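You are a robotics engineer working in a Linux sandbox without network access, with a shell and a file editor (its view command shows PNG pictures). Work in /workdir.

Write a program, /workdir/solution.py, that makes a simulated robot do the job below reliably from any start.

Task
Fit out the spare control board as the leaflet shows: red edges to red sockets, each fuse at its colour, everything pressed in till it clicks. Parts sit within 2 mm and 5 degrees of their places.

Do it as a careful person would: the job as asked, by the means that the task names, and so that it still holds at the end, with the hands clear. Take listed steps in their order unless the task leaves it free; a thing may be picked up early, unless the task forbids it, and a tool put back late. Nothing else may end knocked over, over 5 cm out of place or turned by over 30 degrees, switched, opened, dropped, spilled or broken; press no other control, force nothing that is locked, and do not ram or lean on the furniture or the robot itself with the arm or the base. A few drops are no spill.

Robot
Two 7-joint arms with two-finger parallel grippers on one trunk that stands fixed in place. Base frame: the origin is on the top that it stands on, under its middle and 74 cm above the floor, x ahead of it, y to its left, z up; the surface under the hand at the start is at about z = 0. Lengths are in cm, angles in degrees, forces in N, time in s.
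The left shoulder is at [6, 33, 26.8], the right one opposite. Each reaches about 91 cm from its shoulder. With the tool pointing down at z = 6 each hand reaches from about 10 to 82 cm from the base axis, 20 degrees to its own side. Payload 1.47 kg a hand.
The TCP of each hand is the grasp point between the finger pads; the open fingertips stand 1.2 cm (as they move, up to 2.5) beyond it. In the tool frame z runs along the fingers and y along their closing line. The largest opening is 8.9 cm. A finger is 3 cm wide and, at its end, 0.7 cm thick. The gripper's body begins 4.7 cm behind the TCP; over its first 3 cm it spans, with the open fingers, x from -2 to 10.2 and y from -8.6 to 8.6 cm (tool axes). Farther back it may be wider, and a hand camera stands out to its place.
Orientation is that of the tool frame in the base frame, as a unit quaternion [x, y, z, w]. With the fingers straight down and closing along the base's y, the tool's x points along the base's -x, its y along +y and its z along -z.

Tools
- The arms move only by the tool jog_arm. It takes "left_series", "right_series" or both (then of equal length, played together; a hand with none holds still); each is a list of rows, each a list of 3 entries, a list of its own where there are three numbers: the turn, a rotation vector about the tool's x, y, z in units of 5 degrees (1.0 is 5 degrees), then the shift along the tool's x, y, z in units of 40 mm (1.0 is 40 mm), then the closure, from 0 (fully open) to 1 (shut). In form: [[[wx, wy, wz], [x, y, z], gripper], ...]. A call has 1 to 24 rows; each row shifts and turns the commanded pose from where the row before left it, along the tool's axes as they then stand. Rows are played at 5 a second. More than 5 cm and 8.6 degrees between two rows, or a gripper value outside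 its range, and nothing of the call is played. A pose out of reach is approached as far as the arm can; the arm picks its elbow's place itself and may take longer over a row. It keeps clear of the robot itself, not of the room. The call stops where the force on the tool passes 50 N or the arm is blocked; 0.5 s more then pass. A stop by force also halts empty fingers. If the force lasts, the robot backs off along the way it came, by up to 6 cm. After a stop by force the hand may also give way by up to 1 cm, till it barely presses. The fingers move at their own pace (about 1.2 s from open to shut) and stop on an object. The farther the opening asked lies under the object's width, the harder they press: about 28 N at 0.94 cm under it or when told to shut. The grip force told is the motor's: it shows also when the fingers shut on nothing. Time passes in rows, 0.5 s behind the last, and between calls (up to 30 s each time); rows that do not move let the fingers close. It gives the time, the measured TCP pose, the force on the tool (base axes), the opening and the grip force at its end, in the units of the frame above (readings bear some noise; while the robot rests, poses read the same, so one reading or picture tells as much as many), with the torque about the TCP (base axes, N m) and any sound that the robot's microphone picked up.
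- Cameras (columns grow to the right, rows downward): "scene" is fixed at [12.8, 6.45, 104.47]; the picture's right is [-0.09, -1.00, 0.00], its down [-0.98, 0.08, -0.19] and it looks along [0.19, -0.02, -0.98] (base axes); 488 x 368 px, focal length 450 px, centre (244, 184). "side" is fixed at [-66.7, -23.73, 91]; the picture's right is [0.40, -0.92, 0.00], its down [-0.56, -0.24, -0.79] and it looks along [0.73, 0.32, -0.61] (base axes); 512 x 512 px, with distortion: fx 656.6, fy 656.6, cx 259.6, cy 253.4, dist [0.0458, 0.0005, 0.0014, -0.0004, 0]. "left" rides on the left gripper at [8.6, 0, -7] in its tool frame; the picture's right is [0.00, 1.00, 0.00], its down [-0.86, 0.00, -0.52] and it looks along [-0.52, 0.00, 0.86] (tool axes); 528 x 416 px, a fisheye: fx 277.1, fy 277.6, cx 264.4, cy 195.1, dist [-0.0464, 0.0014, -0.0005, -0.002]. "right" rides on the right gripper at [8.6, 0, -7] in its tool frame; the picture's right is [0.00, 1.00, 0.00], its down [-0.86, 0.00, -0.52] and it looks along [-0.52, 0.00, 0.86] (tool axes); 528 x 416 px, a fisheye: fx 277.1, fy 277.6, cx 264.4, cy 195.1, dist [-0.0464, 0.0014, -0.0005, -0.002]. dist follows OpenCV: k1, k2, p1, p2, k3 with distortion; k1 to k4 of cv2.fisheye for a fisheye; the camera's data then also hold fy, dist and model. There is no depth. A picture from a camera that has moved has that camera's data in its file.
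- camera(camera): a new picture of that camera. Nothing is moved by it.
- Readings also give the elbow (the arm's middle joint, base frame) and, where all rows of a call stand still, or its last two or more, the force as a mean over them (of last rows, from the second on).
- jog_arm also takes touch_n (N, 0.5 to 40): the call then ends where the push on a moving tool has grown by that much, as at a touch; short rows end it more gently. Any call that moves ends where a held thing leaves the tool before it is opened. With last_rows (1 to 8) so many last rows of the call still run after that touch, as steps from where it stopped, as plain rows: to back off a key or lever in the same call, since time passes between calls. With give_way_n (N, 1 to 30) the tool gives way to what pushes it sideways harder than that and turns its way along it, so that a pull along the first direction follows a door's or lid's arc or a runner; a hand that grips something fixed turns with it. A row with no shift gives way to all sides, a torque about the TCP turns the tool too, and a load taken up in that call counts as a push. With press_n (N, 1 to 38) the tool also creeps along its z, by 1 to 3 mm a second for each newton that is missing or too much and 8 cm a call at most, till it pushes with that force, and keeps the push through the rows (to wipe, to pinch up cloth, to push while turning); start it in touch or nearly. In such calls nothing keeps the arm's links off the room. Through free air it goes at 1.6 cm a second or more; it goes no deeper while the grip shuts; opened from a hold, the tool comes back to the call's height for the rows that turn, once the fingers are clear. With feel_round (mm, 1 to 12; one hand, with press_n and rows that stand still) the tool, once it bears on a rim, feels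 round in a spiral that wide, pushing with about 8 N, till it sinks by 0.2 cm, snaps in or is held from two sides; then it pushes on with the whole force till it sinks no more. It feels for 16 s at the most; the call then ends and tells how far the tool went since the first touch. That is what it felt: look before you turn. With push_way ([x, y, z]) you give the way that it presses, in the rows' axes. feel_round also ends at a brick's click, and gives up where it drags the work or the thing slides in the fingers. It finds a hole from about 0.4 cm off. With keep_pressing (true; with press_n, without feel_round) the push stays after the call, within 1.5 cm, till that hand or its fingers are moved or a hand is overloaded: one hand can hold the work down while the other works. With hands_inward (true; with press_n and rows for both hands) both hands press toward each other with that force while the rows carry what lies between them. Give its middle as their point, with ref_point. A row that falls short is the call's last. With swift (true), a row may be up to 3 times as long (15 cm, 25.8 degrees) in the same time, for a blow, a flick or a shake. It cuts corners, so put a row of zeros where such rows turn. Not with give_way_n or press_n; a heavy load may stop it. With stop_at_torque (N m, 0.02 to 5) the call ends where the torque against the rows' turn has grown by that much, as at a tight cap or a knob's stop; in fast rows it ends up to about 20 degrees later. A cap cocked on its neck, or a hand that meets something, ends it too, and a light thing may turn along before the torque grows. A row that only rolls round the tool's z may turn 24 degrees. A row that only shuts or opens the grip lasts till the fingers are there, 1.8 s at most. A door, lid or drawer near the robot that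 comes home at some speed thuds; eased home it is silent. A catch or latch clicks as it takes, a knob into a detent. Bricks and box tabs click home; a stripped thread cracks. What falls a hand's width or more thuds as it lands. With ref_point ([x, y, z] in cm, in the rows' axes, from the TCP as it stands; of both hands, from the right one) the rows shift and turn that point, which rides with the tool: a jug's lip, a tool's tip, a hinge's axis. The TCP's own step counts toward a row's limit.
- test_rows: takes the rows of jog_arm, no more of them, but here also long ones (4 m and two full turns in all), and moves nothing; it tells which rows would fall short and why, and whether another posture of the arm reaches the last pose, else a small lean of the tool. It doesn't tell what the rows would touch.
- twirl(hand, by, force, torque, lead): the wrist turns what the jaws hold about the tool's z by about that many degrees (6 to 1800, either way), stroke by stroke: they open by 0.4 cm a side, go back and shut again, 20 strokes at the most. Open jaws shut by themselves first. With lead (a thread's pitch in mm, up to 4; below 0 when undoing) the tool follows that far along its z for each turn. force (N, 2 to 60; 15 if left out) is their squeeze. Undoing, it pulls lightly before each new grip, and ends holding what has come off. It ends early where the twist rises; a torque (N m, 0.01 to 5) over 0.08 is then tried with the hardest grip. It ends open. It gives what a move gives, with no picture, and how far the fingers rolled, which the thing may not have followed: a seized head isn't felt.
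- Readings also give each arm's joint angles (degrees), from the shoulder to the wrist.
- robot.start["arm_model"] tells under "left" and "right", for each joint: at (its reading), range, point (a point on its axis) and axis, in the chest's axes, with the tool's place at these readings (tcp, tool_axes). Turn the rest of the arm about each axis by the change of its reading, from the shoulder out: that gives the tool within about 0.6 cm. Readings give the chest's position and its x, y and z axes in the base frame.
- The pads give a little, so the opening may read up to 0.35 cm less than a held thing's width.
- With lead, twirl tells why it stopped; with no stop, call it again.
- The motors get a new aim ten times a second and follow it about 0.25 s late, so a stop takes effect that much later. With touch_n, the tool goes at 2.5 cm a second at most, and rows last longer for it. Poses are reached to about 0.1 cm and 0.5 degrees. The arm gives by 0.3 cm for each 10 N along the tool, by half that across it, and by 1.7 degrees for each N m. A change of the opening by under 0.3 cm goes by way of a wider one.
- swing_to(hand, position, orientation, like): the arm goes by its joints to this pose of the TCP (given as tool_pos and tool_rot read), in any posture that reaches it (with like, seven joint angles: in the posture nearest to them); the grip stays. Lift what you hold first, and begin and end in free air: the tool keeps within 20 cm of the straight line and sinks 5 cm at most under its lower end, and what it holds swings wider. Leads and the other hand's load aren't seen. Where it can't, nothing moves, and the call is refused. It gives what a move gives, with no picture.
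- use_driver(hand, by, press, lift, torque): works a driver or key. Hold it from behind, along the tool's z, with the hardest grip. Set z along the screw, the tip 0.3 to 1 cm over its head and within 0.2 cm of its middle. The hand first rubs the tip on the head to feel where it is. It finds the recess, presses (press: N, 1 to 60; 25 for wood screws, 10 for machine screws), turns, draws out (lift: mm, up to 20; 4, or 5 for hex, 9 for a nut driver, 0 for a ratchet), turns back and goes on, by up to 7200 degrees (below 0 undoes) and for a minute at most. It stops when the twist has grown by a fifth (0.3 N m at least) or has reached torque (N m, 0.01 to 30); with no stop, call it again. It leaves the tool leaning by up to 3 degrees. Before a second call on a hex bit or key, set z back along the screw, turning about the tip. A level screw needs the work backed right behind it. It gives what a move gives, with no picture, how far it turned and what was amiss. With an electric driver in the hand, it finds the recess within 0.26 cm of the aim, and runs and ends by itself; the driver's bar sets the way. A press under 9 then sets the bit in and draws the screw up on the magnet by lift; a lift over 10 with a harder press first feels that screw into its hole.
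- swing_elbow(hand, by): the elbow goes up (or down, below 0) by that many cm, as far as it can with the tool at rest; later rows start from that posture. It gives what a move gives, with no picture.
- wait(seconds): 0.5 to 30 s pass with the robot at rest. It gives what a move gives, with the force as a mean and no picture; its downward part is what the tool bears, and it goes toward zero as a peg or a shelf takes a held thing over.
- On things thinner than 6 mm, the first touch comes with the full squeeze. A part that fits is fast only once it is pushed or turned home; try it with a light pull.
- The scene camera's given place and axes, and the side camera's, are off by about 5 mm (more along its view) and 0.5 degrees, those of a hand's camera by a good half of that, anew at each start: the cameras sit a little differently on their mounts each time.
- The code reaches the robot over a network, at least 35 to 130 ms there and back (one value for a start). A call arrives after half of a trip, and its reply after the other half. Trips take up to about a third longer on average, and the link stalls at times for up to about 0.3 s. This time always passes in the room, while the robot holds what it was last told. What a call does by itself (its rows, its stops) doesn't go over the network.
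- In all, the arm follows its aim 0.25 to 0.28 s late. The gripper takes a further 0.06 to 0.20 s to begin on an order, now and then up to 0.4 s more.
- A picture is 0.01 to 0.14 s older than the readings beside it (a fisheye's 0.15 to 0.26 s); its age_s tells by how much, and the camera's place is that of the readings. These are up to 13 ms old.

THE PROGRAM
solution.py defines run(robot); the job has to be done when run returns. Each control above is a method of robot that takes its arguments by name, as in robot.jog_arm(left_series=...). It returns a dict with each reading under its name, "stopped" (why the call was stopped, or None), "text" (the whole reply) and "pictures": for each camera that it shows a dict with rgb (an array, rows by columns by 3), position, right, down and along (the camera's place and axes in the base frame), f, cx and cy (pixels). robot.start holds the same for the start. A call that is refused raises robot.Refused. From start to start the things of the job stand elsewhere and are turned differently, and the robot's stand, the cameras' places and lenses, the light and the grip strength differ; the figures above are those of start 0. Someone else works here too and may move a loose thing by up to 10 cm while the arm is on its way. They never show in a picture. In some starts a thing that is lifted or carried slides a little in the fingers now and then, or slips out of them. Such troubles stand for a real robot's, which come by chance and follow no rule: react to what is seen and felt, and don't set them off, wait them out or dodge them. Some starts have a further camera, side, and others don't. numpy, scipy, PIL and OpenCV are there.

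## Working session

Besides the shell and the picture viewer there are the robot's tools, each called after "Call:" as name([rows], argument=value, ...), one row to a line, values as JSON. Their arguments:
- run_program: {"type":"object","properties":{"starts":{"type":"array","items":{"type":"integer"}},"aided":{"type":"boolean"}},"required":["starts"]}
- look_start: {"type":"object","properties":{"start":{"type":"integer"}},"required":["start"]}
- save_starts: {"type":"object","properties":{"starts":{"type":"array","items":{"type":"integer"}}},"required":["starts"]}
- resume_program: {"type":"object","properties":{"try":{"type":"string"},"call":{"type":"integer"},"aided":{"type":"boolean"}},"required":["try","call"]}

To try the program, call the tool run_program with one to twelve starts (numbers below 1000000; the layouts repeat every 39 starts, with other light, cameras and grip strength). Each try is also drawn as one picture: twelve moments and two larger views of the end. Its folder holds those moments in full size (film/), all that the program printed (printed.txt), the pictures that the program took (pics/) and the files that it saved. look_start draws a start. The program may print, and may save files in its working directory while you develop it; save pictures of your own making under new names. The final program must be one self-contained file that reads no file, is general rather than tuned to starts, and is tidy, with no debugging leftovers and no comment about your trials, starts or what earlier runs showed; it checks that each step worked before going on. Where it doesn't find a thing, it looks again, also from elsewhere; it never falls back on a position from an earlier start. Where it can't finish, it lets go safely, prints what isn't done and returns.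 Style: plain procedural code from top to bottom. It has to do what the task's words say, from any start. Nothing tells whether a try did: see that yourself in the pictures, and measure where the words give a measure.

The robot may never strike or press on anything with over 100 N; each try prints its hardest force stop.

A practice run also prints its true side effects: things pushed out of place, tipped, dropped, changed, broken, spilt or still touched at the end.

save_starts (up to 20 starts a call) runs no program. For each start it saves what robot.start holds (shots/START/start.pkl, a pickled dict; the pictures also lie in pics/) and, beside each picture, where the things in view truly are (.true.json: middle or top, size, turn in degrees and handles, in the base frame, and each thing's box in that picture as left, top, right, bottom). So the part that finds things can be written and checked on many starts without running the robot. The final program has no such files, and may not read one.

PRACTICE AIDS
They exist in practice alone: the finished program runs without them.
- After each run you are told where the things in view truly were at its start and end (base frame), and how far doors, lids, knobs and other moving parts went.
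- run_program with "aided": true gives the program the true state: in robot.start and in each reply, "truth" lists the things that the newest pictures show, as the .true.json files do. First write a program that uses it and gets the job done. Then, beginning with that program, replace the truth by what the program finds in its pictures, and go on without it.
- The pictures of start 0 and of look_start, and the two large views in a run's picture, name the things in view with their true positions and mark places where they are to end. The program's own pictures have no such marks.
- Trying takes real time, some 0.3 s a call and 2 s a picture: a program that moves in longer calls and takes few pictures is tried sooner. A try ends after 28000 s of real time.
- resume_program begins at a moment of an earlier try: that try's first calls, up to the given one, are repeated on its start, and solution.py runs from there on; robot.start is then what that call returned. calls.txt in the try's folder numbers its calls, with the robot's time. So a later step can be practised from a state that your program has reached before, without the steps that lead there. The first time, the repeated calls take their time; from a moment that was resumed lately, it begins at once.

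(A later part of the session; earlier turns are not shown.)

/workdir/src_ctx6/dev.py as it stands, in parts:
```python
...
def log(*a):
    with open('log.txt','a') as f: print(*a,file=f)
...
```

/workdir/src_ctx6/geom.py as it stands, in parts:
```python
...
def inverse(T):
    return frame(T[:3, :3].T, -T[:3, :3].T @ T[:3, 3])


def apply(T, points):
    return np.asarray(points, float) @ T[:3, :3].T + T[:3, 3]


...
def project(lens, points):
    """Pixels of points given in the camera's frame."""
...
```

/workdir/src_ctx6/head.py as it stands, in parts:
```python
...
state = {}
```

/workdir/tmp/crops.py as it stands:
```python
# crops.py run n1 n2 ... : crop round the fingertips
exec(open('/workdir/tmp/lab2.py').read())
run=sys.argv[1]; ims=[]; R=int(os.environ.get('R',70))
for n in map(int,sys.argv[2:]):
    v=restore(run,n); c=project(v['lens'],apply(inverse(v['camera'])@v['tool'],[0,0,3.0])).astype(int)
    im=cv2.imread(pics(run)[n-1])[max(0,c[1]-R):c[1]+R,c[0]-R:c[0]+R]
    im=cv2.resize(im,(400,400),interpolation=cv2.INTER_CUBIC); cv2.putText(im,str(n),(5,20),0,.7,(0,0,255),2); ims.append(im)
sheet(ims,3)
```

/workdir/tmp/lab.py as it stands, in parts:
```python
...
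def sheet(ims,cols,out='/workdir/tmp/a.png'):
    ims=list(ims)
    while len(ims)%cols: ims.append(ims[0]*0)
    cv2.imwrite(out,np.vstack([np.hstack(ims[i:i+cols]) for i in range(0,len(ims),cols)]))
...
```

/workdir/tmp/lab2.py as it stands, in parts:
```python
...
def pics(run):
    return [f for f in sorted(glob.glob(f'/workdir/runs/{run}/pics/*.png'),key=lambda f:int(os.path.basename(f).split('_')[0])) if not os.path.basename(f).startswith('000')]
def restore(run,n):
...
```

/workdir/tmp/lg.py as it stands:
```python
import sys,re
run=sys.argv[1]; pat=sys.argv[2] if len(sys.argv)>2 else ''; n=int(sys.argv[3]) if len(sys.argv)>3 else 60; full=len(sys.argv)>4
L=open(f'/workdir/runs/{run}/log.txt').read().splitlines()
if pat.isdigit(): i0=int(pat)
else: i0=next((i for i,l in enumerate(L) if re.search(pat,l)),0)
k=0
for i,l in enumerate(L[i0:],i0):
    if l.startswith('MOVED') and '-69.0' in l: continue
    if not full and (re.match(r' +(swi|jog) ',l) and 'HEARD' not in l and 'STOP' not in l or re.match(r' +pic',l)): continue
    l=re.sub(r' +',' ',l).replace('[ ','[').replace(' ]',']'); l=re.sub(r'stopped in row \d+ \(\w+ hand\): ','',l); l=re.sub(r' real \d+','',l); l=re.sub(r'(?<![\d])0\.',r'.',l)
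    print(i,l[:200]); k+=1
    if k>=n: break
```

Call:
run_program(starts=[0,2,5,7,12,14,19,36], aided=true)

```text
start 0: the program ran to its end; ended at 813 s after 426 calls; force stops 0; side effects: none; picture: runs/020_start0/film.png
truly, at the start (base frame, cm): axis driver middle [43.5, 8.3, 1.1], turned -58.0 degrees; axis driver middle [45.8, 23.6, 1.7], turned 96.0 degrees; axis driver middle [39.4, 32.9, 1.1], turned -125.0 degrees; axis driver middle [22.0, 18.4, 1.1], turned 117.0 degrees; extruder driver middle [56.2, 22.2, 1.1], turned -82.0 degrees; blade fuse middle [23.9, -17.9, 0.3], turned -15.0 degrees; blade fuse middle [20.1, -19.7, 0.3], turned -130.0 degrees; blade fuse middle [21.9, -5.1, 0.7], turned 121.0 degrees; host module middle [37.6, -0.4, 1.0], turned 65.0 degrees; radio module middle [19.8, 25.8, 0.7], turned 1.0 degrees; terminal block middle [29.8, -5.8, 1.1], turned -139.0 degrees; fan bridge middle [30.7, 37.0, 2.0], turned -116.0 degrees; driver holder middle [51.3, 30.1, 0.7], turned -135.0 degrees; leaflet middle [56.1, -5.2, 13.3], turned -135.0 degrees; module holder middle [20.0, 0.9, 0.7], turned -142.0 degrees
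truly, at the end (base frame, cm): axis driver middle [37.2, 16.0, 2.9], turned -135.0 degrees; axis driver middle [40.2, 19.0, 2.9], turned -134.0 degrees; axis driver middle [38.7, 17.5, 2.9], turned -135.0 degrees; axis driver middle [35.7, 14.5, 2.9], turned -135.0 degrees; extruder driver middle [34.2, 13.0, 2.9], turned -135.0 degrees; blade fuse middle [29.5, 12.9, 2.6], turned -135.0 degrees; blade fuse middle [28.3, 14.0, 2.6], turned 45.0 degrees; blade fuse middle [27.1, 15.1, 2.6], turned -135.0 degrees; host module middle [35.3, 21.3, 2.8], turned -135.0 degrees; radio module middle [31.4, 17.3, 2.5], turned -135.0 degrees; terminal block middle [31.8, 10.3, 2.7], turned -134.0 degrees; fan bridge middle [37.2, 16.0, 3.7], turned -135.0 degrees; leaflet middle [56.1, -5.2, 13.3], turned -135.0 degrees; module holder middle [20.0, 0.9, 0.7], turned -142.0 degrees
All parts are fitted.

start 2: the program ran to its end; ended at 1036 s after 530 calls; force stops 0; side effects: none; picture: runs/020_start2/film.png
truly, at the start (base frame, cm): axis driver middle [54.4, 18.3, 1.1], turned 34.0 degrees; axis driver middle [35.3, 32.7, 1.1], turned -123.0 degrees; axis driver middle [57.3, 34.2, 0.7], turned 15.0 degrees; axis driver middle [40.0, 5.5, 1.1], turned 170.0 degrees; extruder driver middle [29.6, 27.4, 1.1], turned -131.0 degrees; blade fuse middle [23.8, -7.6, 0.3], turned -105.0 degrees; blade fuse middle [17.3, -13.9, 0.3], turned -43.0 degrees; blade fuse middle [22.8, -11.7, 0.3], turned 75.0 degrees; host module middle [30.2, -5.2, 1.0], turned 83.0 degrees; radio module middle [10.4, 7.3, 0.7], turned -155.0 degrees; terminal block middle [27.0, -16.9, 1.1], turned -149.0 degrees; fan bridge middle [17.3, 17.3, 2.0], turned 157.0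 degrees; leaflet middle [53.3, -3.6, 13.3], turned -135.0 degrees; driver holder middle [47.7, 26.5, 0.7], turned -135.0 degrees; module holder middle [17.3, -3.9, 0.7], turned -135.0 degrees
truly, at the end (base frame, cm): axis driver middle [35.1, 13.9, 2.9], turned -135.0 degrees; axis driver middle [36.6, 15.4, 2.9], turned -135.0 degrees; axis driver middle [32.2, 11.0, 2.9], turned -136.0 degrees; axis driver middle [33.7, 12.4, 2.9], turned -135.0 degrees; extruder driver middle [30.7, 9.5, 2.9], turned -136.0 degrees; blade fuse middle [25.9, 9.4, 2.6], turned -136.0 degrees; blade fuse middle [17.4, -14.0, 0.3], turned -41.0 degrees; blade fuse middle [22.8, -11.7, 0.3], turned 75.0 degrees; host module middle [30.2, -5.2, 1.0], turned 83.0 degrees; radio module middle [10.4, 7.3, 0.7], turned -155.0 degrees; terminal block middle [27.0, -16.9, 1.1], turned -149.0 degrees; fan bridge middle [17.3, 17.3, 2.0], turned 157.0 degrees; leaflet middle [53.3, -3.6, 13.3], turned -135.0 degrees; module holder middle [17.3, -4.0, 0.7], turned -135.0 degrees
Not fitted: blue fuse, yellow fuse, terminal block, radio module, host module, fan bridge

start 5: the program ran to its end; ended at 465 s after 240 calls; force stops 0; side effects: none; picture: runs/020_start5/film.png
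truly, at the start (base frame, cm): axis driver middle [54.8, 20.0, 1.1], turned -21.0 degrees; axis driver middle [50.7, 51.0, 1.1], turned 1.0 degrees; axis driver middle [34.9, -2.0, 1.1], turned -104.0 degrees; axis driver middle [45.6, 11.6, 1.1], turned -99.0 degrees; extruder driver middle [32.4, 31.3, 1.1], turned 162.0 degrees; blade fuse middle [18.8, 5.5, 0.9], turned -57.0 degrees; blade fuse middle [8.8, 3.4, 0.5], turned -179.0 degrees; blade fuse middle [25.5, -10.0, 0.3], turned 60.0 degrees; host module middle [23.3, -1.6, 1.3], turned -165.0 degrees; radio module middle [14.2, -6.0, 1.3], turned 133.0 degrees; terminal block middle [26.5, 19.9, 1.1], turned 121.0 degrees; fan bridge middle [19.9, 26.9, 2.0], turned -40.0 degrees; leaflet middle [51.8, -9.2, 13.3], turned -136.0 degrees; driver holder middle [51.3, 30.1, 0.7], turned -135.0 degrees; module holder middle [17.2, 2.8, 0.7], turned -134.0 degrees
truly, at the end (base frame, cm): axis driver middle [37.2, 16.0, 2.9], turned -134.0 degrees; axis driver middle [38.7, 17.5, 2.9], turned -135.0 degrees; axis driver middle [40.2, 19.0, 2.9], turned -135.0 degrees; axis driver middle [45.6, 11.6, 1.1], turned -99.0 degrees; extruder driver middle [32.4, 31.3, 1.1], turned 162.0 degrees; blade fuse middle [18.8, 5.5, 0.9], turned -57.0 degrees; blade fuse middle [8.8, 3.4, 0.5], turned -179.0 degrees; blade fuse middle [25.5, -10.0, 0.3], turned 60.0 degrees; host module middle [23.3, -1.6, 1.3], turned -165.0 degrees; radio module middle [14.2, -6.0, 1.3], turned 133.0 degrees; terminal block middle [26.5, 19.9, 1.1], turned 121.0 degrees; fan bridge middle [19.9, 26.9, 2.0], turned -40.0 degrees; leaflet middle [51.8, -9.2, 13.3], turned -136.0 degrees
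Not fitted: axis driver, extruder driver, red fuse, blue fuse, yellow fuse, terminal block, radio module, host module, fan bridge

start 7: the program ran to its end; ended at 741 s after 386 calls; force stops 0; side effects: none; picture: runs/020_start7/film.png
truly, at the start (base frame, cm): axis driver middle [19.4, 17.2, 1.1], turned -78.0 degrees; axis driver middle [29.9, 33.9, 1.7], turned -40.0 degrees; axis driver middle [26.9, 54.5, 1.1], turned 126.0 degrees; axis driver middle [23.3, 42.6, 1.7], turned -45.0 degrees; extruder driver middle [18.8, 42.8, 1.1], turned -53.0 degrees; blade fuse middle [45.7, -7.3, 0.3], turned 49.0 degrees; blade fuse middle [27.1, -12.1, 0.3], turned 26.0 degrees; blade fuse middle [36.7, 7.9, 0.5], turned 129.0 degrees; host module middle [13.8, -4.5, 1.0], turned 45.0 degrees; radio module middle [25.4, 3.1, 1.3], turned -78.0 degrees; terminal block middle [14.9, 3.3, 1.1], turned 15.0 degrees; fan bridge middle [40.0, 37.9, 2.0], turned 108.0 degrees; module holder middle [30.5, 0.2, 0.7], turned -88.0 degrees; leaflet middle [56.8, 23.8, 13.3], turned -90.0 degrees; driver holder middle [28.4, 42.3, 0.7], turned -88.0 degrees
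truly, at the end (base frame, cm): axis driver middle [30.0, 20.3, 3.0], turned -90.0 degrees; axis driver middle [30.0, 26.8, 2.9], turned -90.0 degrees; axis driver middle [30.0, 22.6, 2.9], turned -90.0 degrees; axis driver middle [30.1, 24.5, 3.0], turned -91.0 degrees; extruder driver middle [30.0, 18.4, 2.9], turned -90.0 degrees; blade fuse middle [26.7, 14.8, 2.7], turned -91.0 degrees; blade fuse middle [25.1, 15.0, 2.6], turned -90.0 degrees; blade fuse middle [23.5, 14.9, 2.6], turned 90.0 degrees; host module middle [13.8, -4.5, 1.0], turned 45.0 degrees; radio module middle [25.4, 3.1, 1.3], turned -78.0 degrees; terminal block middle [9.3, 2.6, 1.1], turned 16.0 degrees; fan bridge middle [40.0, 37.9, 2.0], turned 108.0 degrees; guide wheel middle [28.5, -45.0, 0.5], turned -90.0 degrees; round spacer middle [34.5, -57.0, 0.5], turned -90.0 degrees; slotted rail middle [41.0, -62.0, 1.0], turned -90.0 degrees; guide wheel middle [28.5, -57.0, 0.5], turned -90.0 degrees
Not fitted: terminal block, radio module, host module, fan bridge

start 12: the program ran to its end; ended at 1875 s after 906 calls; force stops 0; side effects: none; picture: runs/020_start12/film.png
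truly, at the start (base frame, cm): axis driver middle [4.3, 47.7, 1.1], turned -133.0 degrees; axis driver middle [15.3, 11.4, 1.7], turned 134.0 degrees; axis driver middle [28.7, 33.5, 1.1], turned 89.0 degrees; axis driver middle [27.7, 45.9, 1.1], turned -46.0 degrees; extruder driver middle [11.9, 39.7, 0.7], turned 29.0 degrees; blade fuse middle [8.9, 4.7, 0.3], turned 148.0 degrees; blade fuse middle [7.4, -11.7, 0.3], turned -36.0 degrees; blade fuse middle [24.5, -5.8, 1.2], turned -110.0 degrees; host module middle [28.5, 7.3, 1.0], turned 65.0 degrees; radio module middle [25.2, 18.5, 1.0], turned 83.0 degrees; terminal block middle [-0.7, 17.4, 1.1], turned 2.0 degrees; fan bridge middle [32.4, 21.2, 2.0], turned -112.0 degrees; leaflet middle [48.4, 21.0, 13.3], turned -90.0 degrees; module holder middle [20.0, -0.5, 0.7], turned -90.0 degrees; driver holder middle [20.0, 42.5, 0.7], turned -90.0 degrees
truly, at the end (base frame, cm): axis driver middle [20.0, 24.7, 2.9], turned -90.0 degrees; axis driver middle [20.0, 20.5, 2.9], turned -90.0 degrees; axis driver middle [20.0, 22.6, 2.9], turned -90.0 degrees; axis driver middle [20.0, 26.8, 2.9], turned -91.0 degrees; extruder driver middle [20.0, 18.4, 2.9], turned -90.0 degrees; blade fuse middle [16.7, 15.0, 2.6], turned 90.0 degrees; blade fuse middle [15.1, 15.0, 2.6], turned 89.0 degrees; blade fuse middle [13.5, 14.8, 2.6], turned 90.0 degrees; host module middle [37.2, -13.3, 1.0], turned 8.0 degrees; radio module middle [15.0, 19.4, 2.6], turned -90.0 degrees; terminal block middle [20.2, 14.8, 2.7], turned -90.0 degrees; fan bridge middle [32.4, 21.2, 2.0], turned -112.0 degrees; leaflet middle [48.4, 21.0, 13.3], turned -90.0 degrees; driver holder middle [20.0, 42.5, 0.7], turned -90.0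 degrees; guide wheel middle [18.5, -45.0, 0.5], turned -90.0 degrees; leaflet middle [45.8, -69.0, 13.3], turned -90.0 degrees
Not fitted: host module, fan bridge

start 14: the program ran to its end; ended at 1452 s after 820 calls; force stops 0; side effects: none; picture: runs/020_start14/film.png
truly, at the start (base frame, cm): axis driver middle [58.0, 18.5, 1.1], turned 155.0 degrees; axis driver middle [44.9, 23.4, 0.7], turned -165.0 degrees; axis driver middle [48.6, 10.7, 1.1], turned 56.0 degrees; axis driver middle [63.0, 28.8, 0.7], turned -38.0 degrees; extruder driver middle [40.4, 40.0, 1.1], turned -26.0 degrees; blade fuse middle [17.0, 6.0, 1.2], turned 169.0 degrees; blade fuse middle [18.8, 0.7, 0.9], turned -165.0 degrees; blade fuse middle [25.5, -6.8, 0.3], turned 2.0 degrees; host module middle [9.8, 22.0, 1.0], turned -69.0 degrees; radio module middle [36.1, -1.4, 0.7], turned -84.0 degrees; terminal block middle [37.3, 8.1, 1.1], turned -88.0 degrees; fan bridge middle [26.7, 32.5, 2.0], turned 8.0 degrees; driver holder middle [53.0, 30.1, 0.7], turned -133.0 degrees; leaflet middle [54.3, -6.0, 13.3], turned -135.0 degrees; module holder middle [17.7, 1.0, 0.7], turned -143.0 degrees
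truly, at the end (base frame, cm): axis driver middle [40.2, 19.0, 2.9], turned -135.0 degrees; axis driver middle [38.7, 17.5, 2.9], turned -135.0 degrees; axis driver middle [37.2, 16.0, 2.9], turned -135.0 degrees; axis driver middle [35.7, 14.5, 2.9], turned -135.0 degrees; extruder driver middle [34.1, 12.8, 3.0], turned -135.0 degrees; blade fuse middle [29.4, 12.8, 2.6], turned -135.0 degrees; blade fuse middle [18.8, 0.7, 0.9], turned -165.0 degrees; blade fuse middle [25.5, -6.8, 0.3], turned 2.0 degrees; host module middle [9.8, 22.0, 1.0], turned -69.0 degrees; radio module middle [36.1, -1.4, 0.7], turned -84.0 degrees; terminal block middle [37.3, 8.1, 1.1], turned -88.0 degrees; fan bridge middle [27.3, 32.4, 2.0], turned 7.0 degrees; leaflet middle [54.3, -6.0, 13.3], turned -135.0 degrees; module holder middle [17.7, 1.0, 0.7], turned -143.0 degrees
Not fitted: blue fuse, yellow fuse, terminal block, radio module, host module, fan bridge

start 19: the program ran to its end; ended at 809 s after 419 calls; force stops 0; side effects: none; picture: runs/020_start19/film.png
truly, at the start (base frame, cm): axis driver middle [20.2, 13.2, 1.1], turned -14.0 degrees; axis driver middle [12.6, 15.6, 1.1], turned 56.0 degrees; axis driver middle [29.2, 39.3, 1.7], turned 73.0 degrees; axis driver middle [21.1, 23.3, 1.1], turned 20.0 degrees; extruder driver middle [42.6, 34.1, 1.1], turned -117.0 degrees; blade fuse middle [27.4, 0.9, 0.9], turned -101.0 degrees; blade fuse middle [20.4, -11.8, 0.3], turned -31.0 degrees; blade fuse middle [26.0, 13.1, 0.9], turned 23.0 degrees; host module middle [11.4, 4.7, 1.0], turned 43.0 degrees; radio module middle [43.3, -10.9, 0.7], turned 21.0 degrees; terminal block middle [45.0, 8.2, 1.1], turned -106.0 degrees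; fan bridge middle [44.4, 18.2, 2.0], turned -132.0 degrees; leaflet middle [62.0, 17.0, 13.3], turned -89.0 degrees; module holder middle [34.4, -6.7, 0.7], turned -87.0 degrees; driver holder middle [29.6, 41.9, 0.7], turned -113.0 degrees
truly, at the end (base frame, cm): axis driver middle [35.0, 15.5, 2.9], turned -90.0 degrees; axis driver middle [35.0, 19.7, 2.9], turned -90.0 degrees; axis driver middle [35.0, 21.6, 2.9], turned -88.0 degrees; axis driver middle [35.0, 17.6, 2.9], turned -90.0 degrees; extruder driver middle [35.0, 13.4, 2.9], turned -90.0 degrees; blade fuse middle [31.7, 10.0, 2.7], turned -90.0 degrees; blade fuse middle [30.1, 9.8, 2.6], turned 90.0 degrees; blade fuse middle [26.0, 13.1, 0.9], turned 23.0 degrees; host module middle [11.4, 4.7, 1.0], turned 43.0 degrees; radio module middle [43.3, -10.9, 0.7], turned 21.0 degrees; terminal block middle [45.0, 8.2, 1.1], turned -106.0 degrees; fan bridge middle [44.4, 18.2, 2.0], turned -132.0 degrees; guide wheel middle [33.5, -50.0, 0.5], turned -90.0 degrees; round spacer middle [39.5, -62.0, 0.5], turned -90.0 degrees; guide wheel middle [33.5, -62.0, 0.5], turned -90.0 degrees; slotted rail middle [46.0, -67.0, 1.0], turned -90.0 degrees
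Not fitted: yellow fuse, terminal block, radio module, host module, fan bridge

start 36: the program ran to its end; ended at 581 s after 292 calls; force stops 0; side effects: none; picture: runs/020_start36/film.png
truly, at the start (base frame, cm): axis driver middle [49.2, 24.7, 1.1], turned 132.0 degrees; axis driver middle [43.0, 47.4, 0.7], turned -133.0 degrees; axis driver middle [58.3, 28.5, 1.1], turned 166.0 degrees; axis driver middle [34.8, -6.5, 1.1], turned -23.0 degrees; extruder driver middle [56.0, 16.2, 1.1], turned 103.0 degrees; blade fuse middle [16.7, 4.6, 0.9], turned -72.0 degrees; blade fuse middle [22.6, -8.3, 0.3], turned -130.0 degrees; blade fuse middle [34.5, 2.7, 0.3], turned 29.0 degrees; host module middle [16.4, 15.2, 1.0], turned 113.0 degrees; radio module middle [29.8, 22.7, 1.0], turned 46.0 degrees; terminal block middle [8.1, 3.1, 1.1], turned 122.0 degrees; fan bridge middle [43.0, 7.0, 2.0], turned -143.0 degrees; leaflet middle [56.1, -5.2, 13.3], turned -135.0 degrees; module holder middle [20.2, 1.9, 0.7], turned -134.0 degrees
truly, at the end (base frame, cm): axis driver middle [38.7, 17.5, 2.9], turned -135.0 degrees; axis driver middle [35.7, 14.5, 2.9], turned -134.0 degrees; axis driver middle [37.3, 16.1, 3.0], turned -135.0 degrees; axis driver middle [40.2, 19.0, 2.9], turned -135.0 degrees; extruder driver middle [34.2, 13.0, 2.9], turned -135.0 degrees; blade fuse middle [16.8, 4.1, 0.9], turned -72.0 degrees; blade fuse middle [22.6, -8.3, 0.3], turned -130.0 degrees; blade fuse middle [34.5, 2.7, 0.3], turned 29.0 degrees; host module middle [16.4, 15.2, 1.0], turned 113.0 degrees; radio module middle [29.8, 22.7, 1.0], turned 46.0 degrees; terminal block middle [8.1, 3.1, 1.1], turned 122.0 degrees; fan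 bridge middle [43.0, 7.0, 2.0], turned -143.0 degrees; driver holder middle [39.8, 37.8, 0.7], turned -114.0 degrees; leaflet middle [56.1, -5.2, 13.3], turned -135.0 degrees; module holder middle [20.3, 1.4, 0.7], turned -134.0 degrees
Not fitted: red fuse, blue fuse, yellow fuse, terminal block, radio module, host module, fan bridge
```

```bash
cd /workdir; cat > tmp/sm.py <<'E'
import sys,re,glob
# one line per attempt
for d in sorted(glob.glob('/workdir/runs/'+sys.argv[1]+'_start*'),key=lambda d:int(d.split('start')[1])):
    if len(sys.argv)>2 and d.split('start')[1] not in sys.argv[2:]: continue
    L=open(d+'/log.txt').read().splitlines(); out=[]; cur=None
    for i,l in enumerate(L):
        if l.startswith('PLAN'):
            m=re.match(r'PLAN (\w+) (\w+).*?(None|HAND|FIT|down) ?(\w)?',l); cur=f"{i}:{m[1][:4]} {m[3][0]}{m[4] or ''} "; out.append(cur)
        elif not out: continue
        elif 'over seat' in l: out[-1]+='o'
        elif 'HEARD' in l: out[-1]+={'snap':'!','pop':'(pop)'}.get(l.split('HEARD ')[1].split()[0],'('+l.split('HEARD ')[1].split()[0]+')')
        elif l.startswith('SEATED'): out[-1]+='S'
        elif 'refit' in l and 'bad' in l: out[-1]+='b'
        elif 'identify' in l: out[-1]+='I' if 'GOOD' in l else 'i'
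        elif l.startswith('MOVED') and '-69.0' not in l: out[-1]+='M'
        elif l.startswith('REFUSED'): out[-1]+='R'
        elif 'Traceback' in l: out[-1]+='CRASH'
        if 'left the tool' in l and out: out[-1]+='(slip)'
    out=[re.sub(r'(.)\1{3,}',lambda m:f'{m[1]}x{len(m[0])}',o) for o in out]
    out=[re.sub(r'[iI]{5,}',lambda m:f'[{len(m[0])}id]',o) for o in out]
    print(d.split('/')[-1],' | '.join(out))
E
python tmp/sm.py 020 | cut -c1-900
```

```text
020_start0 76:axis Fl oo!SI | 115:axis Fl oo!SI | 155:axis Fl oo!SI | 193:axis Fl oo!SIx4 | 240:extr Fl oo!SII | 281:red Hr oo!S | 344:blue Hl  | 345:blue Hl  | 346:blue Hl oo!S | 398:yell Hr I | 421:yell Hr (slip)II | 450:yell Hr RRoo!S | 504:term Fl oo!SI | 545:radi Fl oo!S | 577:host Fl oo!S | 611:fan Fl oo!S
020_start2 116:axis Fl oo!SI | 157:axis dl  | 178:axis Fl oo!SI | 219:axis Fl oo!SI | 258:axis Hl oo!S | 309:extr Fr oo!S | 342:red Hr RR | 375:red Hr ooo!SI | 444:blue Hl II | 480:blue Hl MI | 509:blue Hl Ii | 532:blue Hl II | 564:blue Hl I | 586:blue Hl I | 608:blue Hl I | 630:blue Hl I | 653:blue Hl MI | 677:blue Hl I | 700:blue Hr MI | 729:blue Hl (slip)
020_start5 64:axis Fl oo!SI | 104:axis Fl oo!SI | 143:axis Fl oo!SiIiIx4[6id]RIiI
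020_start7 69:axis Fl oo!SIIIi | 112:axis Fl oo!SI | 151:axis Fl oo!SIii | 191:axis Fl ooo!S | 239:extr Fr  | 241:extr Fr  | 242:extr Fr  | 243:extr Fr  | 244:extr Fr  | 245:extr Fr  | 246:extr Fr  | 247:extr Fr  | 248:extr Fr  | 249:extr Fr  | 250:extr Fr oo!SI | 291:red Hr Roo!SI | 356:blue Hr (slip) | 404:blue Hl oo!SI | 469:yell Hl oo!SIi | 540:term Fr bI | 563:term Fr  | 564:term Fr  | 565:term Fr  | 566:term Fl  | 568:term Fl  | 569:term Fl  | 570:term Fl  | 571:term Fr  | 572:term Fr  | 573:term Fl  | 574:term Fl 
020_start12 72:axis Fr ox9SSIi | 213:axis Fl ox5 | 293:axis Fl ox9!SI | 408:axis Fl Roo!SII | 453:axis Fl oo!SII | 493:axis Hr o | 546:axis Fl oo!S[10id] | 662:extr Hl  | 685:extr Hl Roo!SI | 753:red dr  | 776:red Hl oo!S | 829:blue dl  | 852:blue Hl oo!S | 906:yell Fl Roo!S | 944:term Fl Roo!S | 982:radi Fr oo!S | 1023:host Fr (slip)I | 1049:host Fr  | 1072:host Fr  | 1095:host dr  | 1116:host Fr  | 1139:host Fr  | 1162:host dr bI | 1181:host dr bI | 1197:host dl  | 1220:host Fr  | 1245:host Fr (slip)I | 1272:host dr b
020_start14 71:axis Fl (slip)I | 96:axis Fl oo!SI | 136:axis Hl oo!SI | 195:axis Hr oo!SI | 249:axis Hl RRR(thud)(slip)I | 303:axis Hr (thud)(slip)I | 347:axis dl  | 370:axis Hl bI | 389:axis Hl Roo!SII | 450:extr Fl oo!SI | 492:red dl  | 514:red Hl  | 542:red Hl ox9SSI | 705:red Hr bIix4 | 728:red Hr III | 775:red Hr oo!SI | 836:blue dl I | 859:blue dl I | 882:blue dl Ix5 | 924:blue dl II | 952:blue dl I | 975:blue dl I | 998:blue dl I | 1021:blue dl I | 1044:blue dl I | 1076:blue dl I | 1099:blue dr I | 1124:blue dr 
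020_start19 68:axis Fl oo!SI | 109:axis Fr oo!SI | 151:axis Fr oo!SI | 190:axis Fr oo!SiIII | 237:extr Fl ooo!SI | 292:red Hr oo!SI | 357:blue Hl R(slip)R | 402:blue Hr Roo!S | 460:yell N Ix4 | 504:yell N Iii | 515:yell N IIi | 526:yell N I | 535:yell N IIi | 546:yell N IiIi | 558:yell N I | 567:yell N Iii | 578:yell N I | 587:yell N Iii | 598:yell N Ii | 608:yell N 
020_start36 69:axis Fr oo!SI | 109:axis Fl oo!SI | 150:axis Fl oo!SI | 190:axis Hl oo!SIIi | 248:extr Fl ooo!SI | 300:red N I | 310:red N I | 319:red N I | 329:red N I | 338:red N I | 348:red N I | 357:red N I | 367:red N I | 376:red N I | 386:red N I | 395:red Hl MI | 420:red Hl 
```

```bash
cd /workdir; python tmp/lg.py 020_start2 444 30; echo; python tmp/lg.py 020_start2 444 24 f | cut -c1-150
```

```text
444 PLAN blue fuse [28.76 9.62 .17] up [-.01 -1. -.03] [err [-.1 -.03 -.12] tilt 90] HAND left cost 11.56 grip 0,0 tip [. -.34 -.93] lean 2 | right cost 1.12 grip 0,1 tip [-.41 . 1.41] lean 0 meet [-19. -
449  refit blue fuse [28.68 9.72 .24] up [. -1. .01] [err [.04 -.04 -.05] tilt 90] moved [.12 . .03 -1.3 1.77 .96] sh .93 fi .82 hue .94 lead .00 g 241 GOOD
452  refit blue fuse [28.69 9.71 .23] up [. -1. -.01] [err [.02 -.05 -.06] tilt 90] moved [-.01 -.01 .01 .67 -.69 -.1] sh .93 fi .85 hue .94 lead .00 g 262 GOOD
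454  at grasp tool off [-.05 .03 .01 -.16 -.17 -.19]
472  identify at [24. 18.6 .67] [6.3 . .8 4.5 . . . . 1.3] terminal block [23.95 18.56 .99] up [.01 -.02 1.] [err [-.08 .02 -.07] tilt 0] sh .90 fi .56 hue .95 lead .00 g 739 GOOD
473  refit terminal block [23.95 18.55 1.04] up [-. -. 1.] [err [-.09 .02 -.03] tilt 0] moved [.01 -.01 .05 -.55 -.79 -.28] sh .89 fi .54 hue .95 lead .00 g 722 GOOD
478  identify at [28.8 9.8 .69] [3.9 . . . .1 . . 2.1 .] blue fuse [28.71 9.68 .27] up [-.01 1. -.01] [err [-.01 -.04 -.02] tilt 90] sh .92 fi .76 hue .94 lead .00 g 547 GOOD
479  refit blue fuse [28.72 9.69 .25] up [-. 1. .] [err [-.02 -.05 -.04] tilt 90] moved [-.01 -.01 -.03 -.75 .13 .37] sh .93 fi .76 hue .94 lead .00 g 549 GOOD
480 PLAN blue fuse [28.72 9.69 .25] up [-. 1. .] [err [-.02 -.05 -.04] tilt 90] HAND left cost 9.94 grip 0,0 tip [. .27 -.81] lean 0 | right cost .88 grip 0,1 tip [.42 . 1.41] lean 0 meet [-16. -12. 6.] -
489  refit blue fuse [28.66 9.71 .23] up [. 1. .] [err [.04 -.03 -.06] tilt 90] moved [.05 .03 -.02 -.03 -.1 .81] sh .95 fi .85 hue .94 lead .00 g 266 GOOD
492  refit blue fuse [28.69 9.71 .21] up [-. 1. -.02] [err [.02 -.05 -.07] tilt 90] moved [-.01 -.02 . .95 -.73 -.19] sh .93 fi .83 hue .94 lead .00 g 279 GOOD
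494  at grasp tool off [.02 -.03 .1 -.1 -.1 -.19]
500 MOVED module holder ([17.3, -3.9, .7], -135.0) ([17.3, -4.0, .7], -134.0)
507  identify at [28.8 10.2 .69] [3.8 . . . .1 . . 2.2 .] blue fuse [28.64 10.25 .04] up [-.01 -1. .05] [err [.04 .01 -.25] tilt 90] sh .94 fi .71 hue .95 lead .00 g 598 GOOD
508  refit blue fuse [28.63 10.27 .13] up [. -1. -.04] [err [.05 -. -.16] tilt 90] moved [.02 -.02 .17 4.01 -3.1 -.71] sh .90 fi .59 hue .95 lead .00 g 573 GOOD
509 PLAN blue fuse [28.63 10.27 .13] up [. -1. -.04] [err [.05 -. -.16] tilt 90] HAND left cost 10.25 grip 0,0 tip [. .06 -.5] lean 0 | right cost 1.27 grip 0,1 tip [-.57 . 1.51] lean -5 meet [-19. -6. 7.
514  refit blue fuse [28.57 10.27 .22] up [. -1. -.] [err [.09 .04 -.06] tilt 90] moved [.02 .06 .06 -1.68 1.47 1.48] sh .92 fi .80 hue .94 lead .00 g 311 GOOD
517  refit blue fuse [28.57 10.29 .22] up [-. -1. .] [err [.11 .03 -.06] tilt 90] moved [.02 -.02 -. -.28 -.02 -.18] sh .92 fi .76 hue .94 lead .00 g 270 GOOD
518  jog l t 712.8 [27.12 10.15 3.16] lean 2 gap 2.7 F [-.4, .7, 1.5] STOP touch
519  at grasp tool off [.05 -.03 .5 .13 -.17 .17]
529  identify at [28.8 10.2 .69] [3.7 . . . .1 . . 2.2 .] blue fuse [28.65 10.3 -.05] up [.02 1. .04] [err [.06 -.03 -.33] tilt 90] sh .91 fi .70 hue .94 lead .00 g 646 GOOD
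530  refit blue fuse [28.65 10.33 .14] up [. 1. -.04] [err [.09 -.06 -.15] tilt 90] moved [.04 -.03 .26 4.05 -2.18 -1.16] sh .85 fi .51 hue .94 lead .00 g 588 GOOD
531  identify at [30. 7.4 1.21] [.3 . . . . . . . .] radio module [29.5 5.37 1.17] up [.09 -.73 -.68] sh .63 fi .10 hue .33 lead .07 g 24 bad
532 PLAN blue fuse [28.65 10.33 .14] up [. 1. -.04] [err [.09 -.06 -.15] tilt 90] HAND left cost 10.92 grip 0,0 tip [. -.08 -.52] lean 0 | right cost 1.25 grip 0,1 tip [.18 . 1.51] lean -5 meet [-18. -7. 
537  refit blue fuse [28.53 10.26 .25] up [. 1. .01] [err [.12 .08 -.04] tilt 90] moved [.02 .15 .06 -1.99 1.99 1.58] sh .91 fi .82 hue .94 lead .00 g 279 GOOD
540  refit blue fuse [28.57 10.29 .24] up [. 1. -.] [err [.11 .02 -.04] tilt 90] moved [-.01 -.06 .01 .42 -.51 -.32] sh .93 fi .82 hue .94 lead .00 g 280 GOOD
541  jog l t 742.8 [27.03 10.18 3.13] lean 2 gap 2.72 F [-.5, .3, 1.1] STOP touch
542  at grasp tool off [-.02 -.01 .46 -.01 -.09 .4]
553  identify at [18.4 -10.6 .72] [7. . .2 . .8 . .9 . .1] radio module [18.71 -10.16 .54] up [.01 -.02 1.] [err [-.02 -.12 -.18] tilt 0] sh .91 fi .72 hue .76 lead .82 g 841 GOOD
554  refit radio module [18.76 -10.1 .67] up [-. -.01 1.] [err [-. -.19 -.05] tilt 0] moved [.02 -.08 .13 -.07 -.46 .09] sh .87 fi .55 hue .76 lead .81 g 774 GOOD

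444 PLAN blue fuse [28.76 9.62 .17] up [-.01 -1. -.03] [err [-.1 -.03 -.12] tilt 90] HAND left cost 11.56 grip 0,0 tip [. -.34 -.93] lean 2 | right co
445  swi l t 611.5 [27. 9.59 8.62] lean 2 gap .0 F [.2, .1, -.2] dq 2
446  jog l t 612.7 [27. 9.59 8.61] lean 2 gap 2.66 F [-.9, -.3, .2]
447  jog l t 614.1 [26.96 9.56 7.04] lean 2 gap 2.66 F [.6, .3, .9]
448  pic 80 left
449  refit blue fuse [28.68 9.72 .24] up [. -1. .01] [err [.04 -.04 -.05] tilt 90] moved [.12 . .03 -1.3 1.77 .96] sh .93 fi .82 hue .94 lead .00 g 24
450  jog l t 617.0 [26.86 9.55 4.06] lean 1 gap 2.66 F [-.7, .5, -.4]
451  pic 81 left
452  refit blue fuse [28.69 9.71 .23] up [. -1. -.01] [err [.02 -.05 -.06] tilt 90] moved [-.01 -.01 .01 .67 -.69 -.1] sh .93 fi .85 hue .94 lead .00 
453  jog l t 619.4 [26.82 9.7 3.11] lean 0 gap 2.73 F [.9, .9, 2.1]
454  at grasp tool off [-.05 .03 .01 -.16 -.17 -.19]
455  jog l t 620.8 [26.82 9.68 2.96] lean 0 gap .0 F [-.7, -.3, .2]
456  jog l t 622.2 [26.82 9.71 3.04] lean 0 gap 2.68 F [.6, -.3, 1.8]
457  jog l t 624.9 [26.85 9.74 7.96] lean 0 gap 2.68 F [.4, -.2, -1.0]
458  jog l t 626.3 [26.82 9.69 7.93] lean 0 gap .0 F [.2, .6, .3]
459  swi l t 629.3 [26.61 6.57 19.56] lean 31 gap .0 F [-.1, .2, .4] dq 2
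460  pic 82 left
461  swi l t 633.9 [23.23 19.99 8.25] lean 15 gap .0 F [-.5, .1, -.1] dq 1
462  pic 83 left
463  swi l t 636.4 [19.39 12.57 11.64] lean 16 gap .0 F [.1, -.2, -.3] dq 4
464  swi l t 638.8 [-16.34 10.14 15.09] lean 12 gap .0 F [-.5, -.1, -.4] dq 1
465  swi l t 641.2 [-38.84 -16.96 18.97] lean 8 gap .0 F [.4, -.1, .2] dq 2
466  swi l t 642.8 [-34.46 -50.65 23.21] lean 4 gap .0 F [-.1, .9, -.6] dq 1
467  swi l t 644.6 [-8.3 -69.41 27.49] lean 0 gap .0 F [-.2, -.1, .9] dq 5
```

```bash
cd /workdir; R=110 python tmp/crops.py 020_start2 80 81 82 2>&1 | head
```

```text
(no output)
```

View /workdir/tmp/a.png

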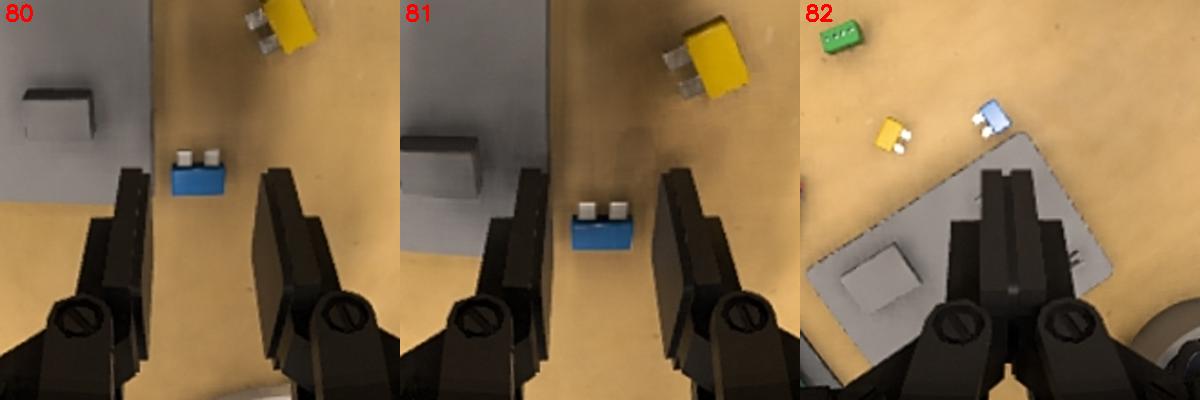

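```bash
cd /workdir; for a in "020_start14 836 8" "020_start19 460 3" "020_start36 300 3" "020_start36 395 8" "020_start12 1023 14"; do python tmp/lg.py $a | cut -c1-175; echo; done; for a in "020_start14 836" "020_start19 504" "020_start36 310" "020_start12 1023"; do set -- $a; head -n $(($2+9)) runs/$1/log.txt | grep "  pic" | tail -4 | tr '\n' ' '; echo; done
```

```text
836 PLAN blue fuse [22.36 .32 .72] up [. -1. .01] [err [-.02 -.01 -.17] tilt 90] down left cost 16.50 grip 0,0 tip [. -.61 3.28] lean -16 -> -15 to [33.22 8.95 .22]
841  refit blue fuse [22.34 .3 .7] up [. -1. .] [err [-.02 .02 -.18] tilt 90] moved [-. .03 -.01 -.33 .08 -.26] sh .89 fi .76 hue .94 lead .00 g 117 GOOD
844  refit blue fuse [22.35 .3 .7] up [. -1. -.] [err [-.03 .01 -.18] tilt 90] moved [-.01 -.01 . -.3 -.04 -.] sh .77 fi .68 hue .94 lead .00 g 79 GOOD
846  at grasp tool off [-. -.07 .05 -.07 .07 -.21]
857  identify at [22.4 .2 1.2] [2.9 . . . . . . 2.4 .] blue fuse [22.38 .35 .8] up [-.01 1. -.] [err [-. -.04 -.08] tilt 90] sh .88 fi .74 hue .94 lead .00 g 290 GOOD
858  refit blue fuse [22.36 .33 .74] up [-. 1. .01] [err [-.01 -.02 -.14] tilt 90] moved [-.01 .03 -.08 .73 .9 .06] sh .88 fi .70 hue .94 lead .00 g 287 GOOD
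859 PLAN blue fuse [22.36 .33 .74] up [-. 1. .01] [err [-.01 -.02 -.14] tilt 90] down left cost 18.24 grip 0,0 tip [. .53 3.3] lean -12 -> -11 to [32.04 10.11 .22]
864  refit blue fuse [22.36 .29 .7] up [. 1. .] [err [-.04 .01 -.18] tilt 90] moved [-.03 .03 -.03 -.62 -.11 .06] sh .88 fi .84 hue .94 lead .00 g 119 GOOD

460 PLAN yellow fuse [3.07 -6.53 .9] up [.01 1. .] [err [-.05 -.03 .02] tilt 90] None
469  identify at [27.2 10.6 .67] [5.6 . .2 . .6 . 1. . .2] radio module [27.14 10.65 .85] up [-.03 -.02 1.] [err [-.07 -.03 .18] tilt 0] sh .82 fi .53 hue .77 lead .83 g 527 G
470  refit radio module [27.04 10.68 .71] up [-.01 -. 1.] [err [-.04 .07 .04] tilt 0] moved [.04 .12 -.15 1.54 -.71 .49] sh .78 fi .44 hue .77 lead .84 g 506 GOOD

300 PLAN red fuse [20.8 -4.02 .86] up [-.01 -1. .03] [err [.09 .17 -.08] tilt 90] None
308  identify at [21.2 -3.8 1.26] [3. . . . .1 . 2.6 . .] red fuse [20.8 -4. 1.] up [.04 1. -.02] [err [.11 .16 .06] tilt 90] sh .84 fi .63 hue .95 lead .00 g 404 GOOD
309  refit red fuse [20.87 -4.07 .84] up [.01 1. .02] [err [.01 .16 -.1] tilt 90] moved [-.1 -.01 -.2 .92 2.87 -.76] sh .76 fi .52 hue .95 lead .00 g 365 GOOD

395 PLAN red fuse [20.78 -4.02 .9] up [-.08 -1. .02] [err [.11 .18 -.04] tilt 90] HAND left cost 14.95 grip 0,0 tip [. -.55 -.96] lean 7 | right cost 1.66 grip 0,1 tip [.12 . 
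400  refit red fuse [20.89 -4.06 .86] up [-.08 -1. -.] [err [-. .14 -.08] tilt 90] moved [-.11 -.06 -.02 .55 -.92 -.87] sh .92 fi .78 hue .94 lead .00 g 271 GOOD
403  refit red fuse [20.93 -4.13 .8] up [-.01 -1. .01] [err [-.08 .16 -.14] tilt 90] moved [-.07 -. -.07 3.66 1.68 -1.62] sh .91 fi .74 hue .94 lead .00 g 277 GOOD
405  at grasp tool off [.12 .03 .19 -.03 -.21 .12]
411 MOVED module holder ([20.2, 1.9, .7], -134.0) ([20.2, 1.5, .7], -134.0)
418  identify at [21.6 -3.8 1.26] [3.3 . .2 . .2 . 2.6 . .1] red fuse [21.04 -3.78 1.03] up [.05 1. -.02] [err [.1 .23 .09] tilt 90] sh .83 fi .69 hue .94 lead .00 g 442 GOOD
419  refit red fuse [21.03 -3.79 1.03] up [.01 1. -.] [err [.09 .24 .09] tilt 90] moved [. -.01 -.02 1.62 1.78 -1.02] sh .82 fi .68 hue .94 lead .00 g 434 GOOD
420 PLAN red fuse [21.03 -3.79 1.03] up [.01 1. -.] [err [.09 .24 .09] tilt 90] HAND left cost 15.31 grip 0,0 tip [. .55 -1.] lean 5 | right cost 1.39 grip 0,1 tip [-.19 . 1.5

1023 PLAN host module [13.85 11.04 1.01] up [-. -. 1.] [err [.07 -.07 .01] tilt 0] FIT right cost 1.71 grip 1,0 tip [. -.54 1.7] lean -15 -> -15 to [-3.9 -2.6 1.8]
1029  refit host module [13.86 11.01 1.09] up [.01 .01 1.] [err [.04 -.08 .09] tilt 0] moved [-.04 .01 .08 1.29 .32 .76] sh .82 fi .33 hue .89 lead .57 g 756 GOOD
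1032  refit host module [13.82 11.04 1.04] up [-. . 1.] [err [.07 -.04 .03] tilt 0] moved [.03 .02 -.05 -1.2 -.02 -.99] sh .82 fi .41 hue .89 lead .57 g 739 GOOD
1034  at grasp tool off [.05 -.02 .01 -.06 .04 .28]
1039  swi r t 1542.5 [39.92 11.86 9.62] lean 15 gap .0 F [1.1, .0, .7] dq 0 STOP stopped (right hand): the held thing left the tool
1047  identify at [31.2 16.2 .7] [13.9 . . . .1 4. .1 . .] host module [30.81 15.11 1.09] up [-. .01 1.] [err [.12 -.04 .09] tilt 0] sh .83 fi .56 hue .90 lead .63 g 1597 GOOD
1048  refit host module [30.81 15.1 1.09] up [-. .01 1.] [err [.12 -.04 .08] tilt 0] moved [-. -. -.01 -.13 .03 .05] sh .83 fi .56 hue .90 lead .63 g 1600 GOOD
1049 PLAN host module [30.81 15.1 1.09] up [-. .01 1.] [err [.12 -.04 .08] tilt 0] FIT right cost 2.06 grip 1,0 tip [. -.53 1.69] lean -14 -> -15 to [-3.9 -2.6 1.8]
1054  refit host module [30.77 15.1 1.07] up [-.02 .01 1.] [err [.12 .01 .07] tilt 0] moved [-.03 .06 -.01 .67 1.04 -.5] sh .78 fi .38 hue .89 lead .68 g 757 GOOD
1057  refit host module [30.73 15.05 1.03] up [. . 1.] [err [.07 .04 .03] tilt 0] moved [-.03 .02 -.04 -1.09 -.84 .78] sh .83 fi .39 hue .89 lead .66 g 764 GOOD
1059  at grasp tool off [.08 -.08 .02 -.13 .37 -.14]
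1067  held change [-.12 -. .05 .17 .13 .14] slid .03 sh .83 fi .71 hue .54 lead .61 g 977 GOOD
1069  jog r t 1581.7 [35.12 16.69 4.07] lean 15 gap 3.38 F [.3, .1, -.1] STOP touch
1072 PLAN host module [35.14 16.55 1.03] up [-. . 1.] [err [-.04 .03 -1.47] tilt 0] FIT right cost 2.03 grip 1,0 tip [. -.53 1.68] lean -15 -> -15 to [-3.9 -2.6 1.8]

  pic 145 left   pic 146 left   pic 147 left   pic 148 left 
  pic 97 left   pic 98 left   pic 99 left   pic 100 left 
  pic 62 left   pic 63 left   pic 64 left   pic 65 left 
  pic 163 right   pic 164 right   pic 165 right   pic 166 right 
```

```bash
cd /workdir; cat > tmp/cp.py <<'E'
# cp.py run:n[:kind] ... : crop round a part (or the fingertips) with the scenery's outline
exec(open('/workdir/tmp/lab2.py').read())
ims=[]; R=int(os.environ.get('R',80))
for a in sys.argv[1:]:
    run,n,*k=a.split(':'); n=int(n); v=restore(run,n)
    p=apply(v['tool'],[0,0,3.0])
    if k: p=apply(state['board'],[float(x) for x in k[0].split(',')])
    c=np.clip(project(v['lens'],apply(inverse(v['camera']),p)).astype(int),R,[528-R,416-R])
    im=cv2.imread(pics(run)[n-1])[c[1]-R:c[1]+R,c[0]-R:c[0]+R]
    im=cv2.resize(im,(400,400),interpolation=cv2.INTER_CUBIC); cv2.putText(im,run[9:]+':'+str(n),(5,20),0,.7,(0,0,255),2); ims.append(im)
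sheet(ims,3)
E
python tmp/cp.py 020_start14:147:22.3,.3,.7 020_start14:148:22.3,.3,.7 020_start19:98:3,-6.5,1 020_start19:99:3,-6.5,1 020_start36:63:20.8,-4,1 020_start36:64:20.8,-4,1 | head; python tmp/lg.py 020_start12 1060 16 f | cut -c1-130
```

```text
1060  jog r t 1569.4 [30.69 15.01 4.05] lean 15 gap 3.38 F [-.1, -.2, -.3]
1061  jog r t 1572.0 [30.67 15. 9.07] lean 15 gap 3.38 F [-.2, .1, -1.0]
1062  jog r t 1572.8 [30.67 15.01 9.04] lean 15 gap 3.38 F [.6, -.3, -.6]
1063  jog r t 1574.3 [30.67 15. 9.04] lean 15 gap 3.38 F [.4, .4, .0]
1064  swi r t 1575.8 [35.23 16.61 9.63] lean 15 gap 3.38 F [.2, -1.6, -.4] dq 2
1065  jog r t 1578.1 [35.21 16.63 5.52] lean 15 gap 3.38 F [-.3, .6, -.3]
1066  pic 172 right
1067  held change [-.12 -. .05 .17 .13 .14] slid .03 sh .83 fi .71 hue .54 lead .61 g 977 GOOD
1068  jog r t 1580.1 [35.14 16.58 4.57] lean 15 gap 3.38 F [-.4, -.2, -1.2]
1069  jog r t 1581.7 [35.12 16.69 4.07] lean 15 gap 3.38 F [.3, .1, -.1] STOP touch
1070  jog r t 1582.7 [35.12 16.69 4.06] lean 15 gap 4.19 F [.2, .7, .9]
1071  jog r t 1585.3 [35.27 16.76 8.95] lean 15 gap 4.19 F [.1, -.3, .2]
1072 PLAN host module [35.14 16.55 1.03] up [-. . 1.] [err [-.04 .03 -1.47] tilt 0] FIT right cost 2.03 grip 1,0 tip [. -.53 1.68]
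1073  swi r t 1587.0 [35.11 16.67 9.56] lean 15 gap 4.19 F [-.4, .6, .3] dq 0
1074  jog r t 1587.8 [35.11 16.7 9.57] lean 15 gap 4.19 F [-.1, .3, -.2]
1075  jog r t 1589.2 [35.12 16.65 7.99] lean 15 gap 4.19 F [-.1, -.8, .2]
```

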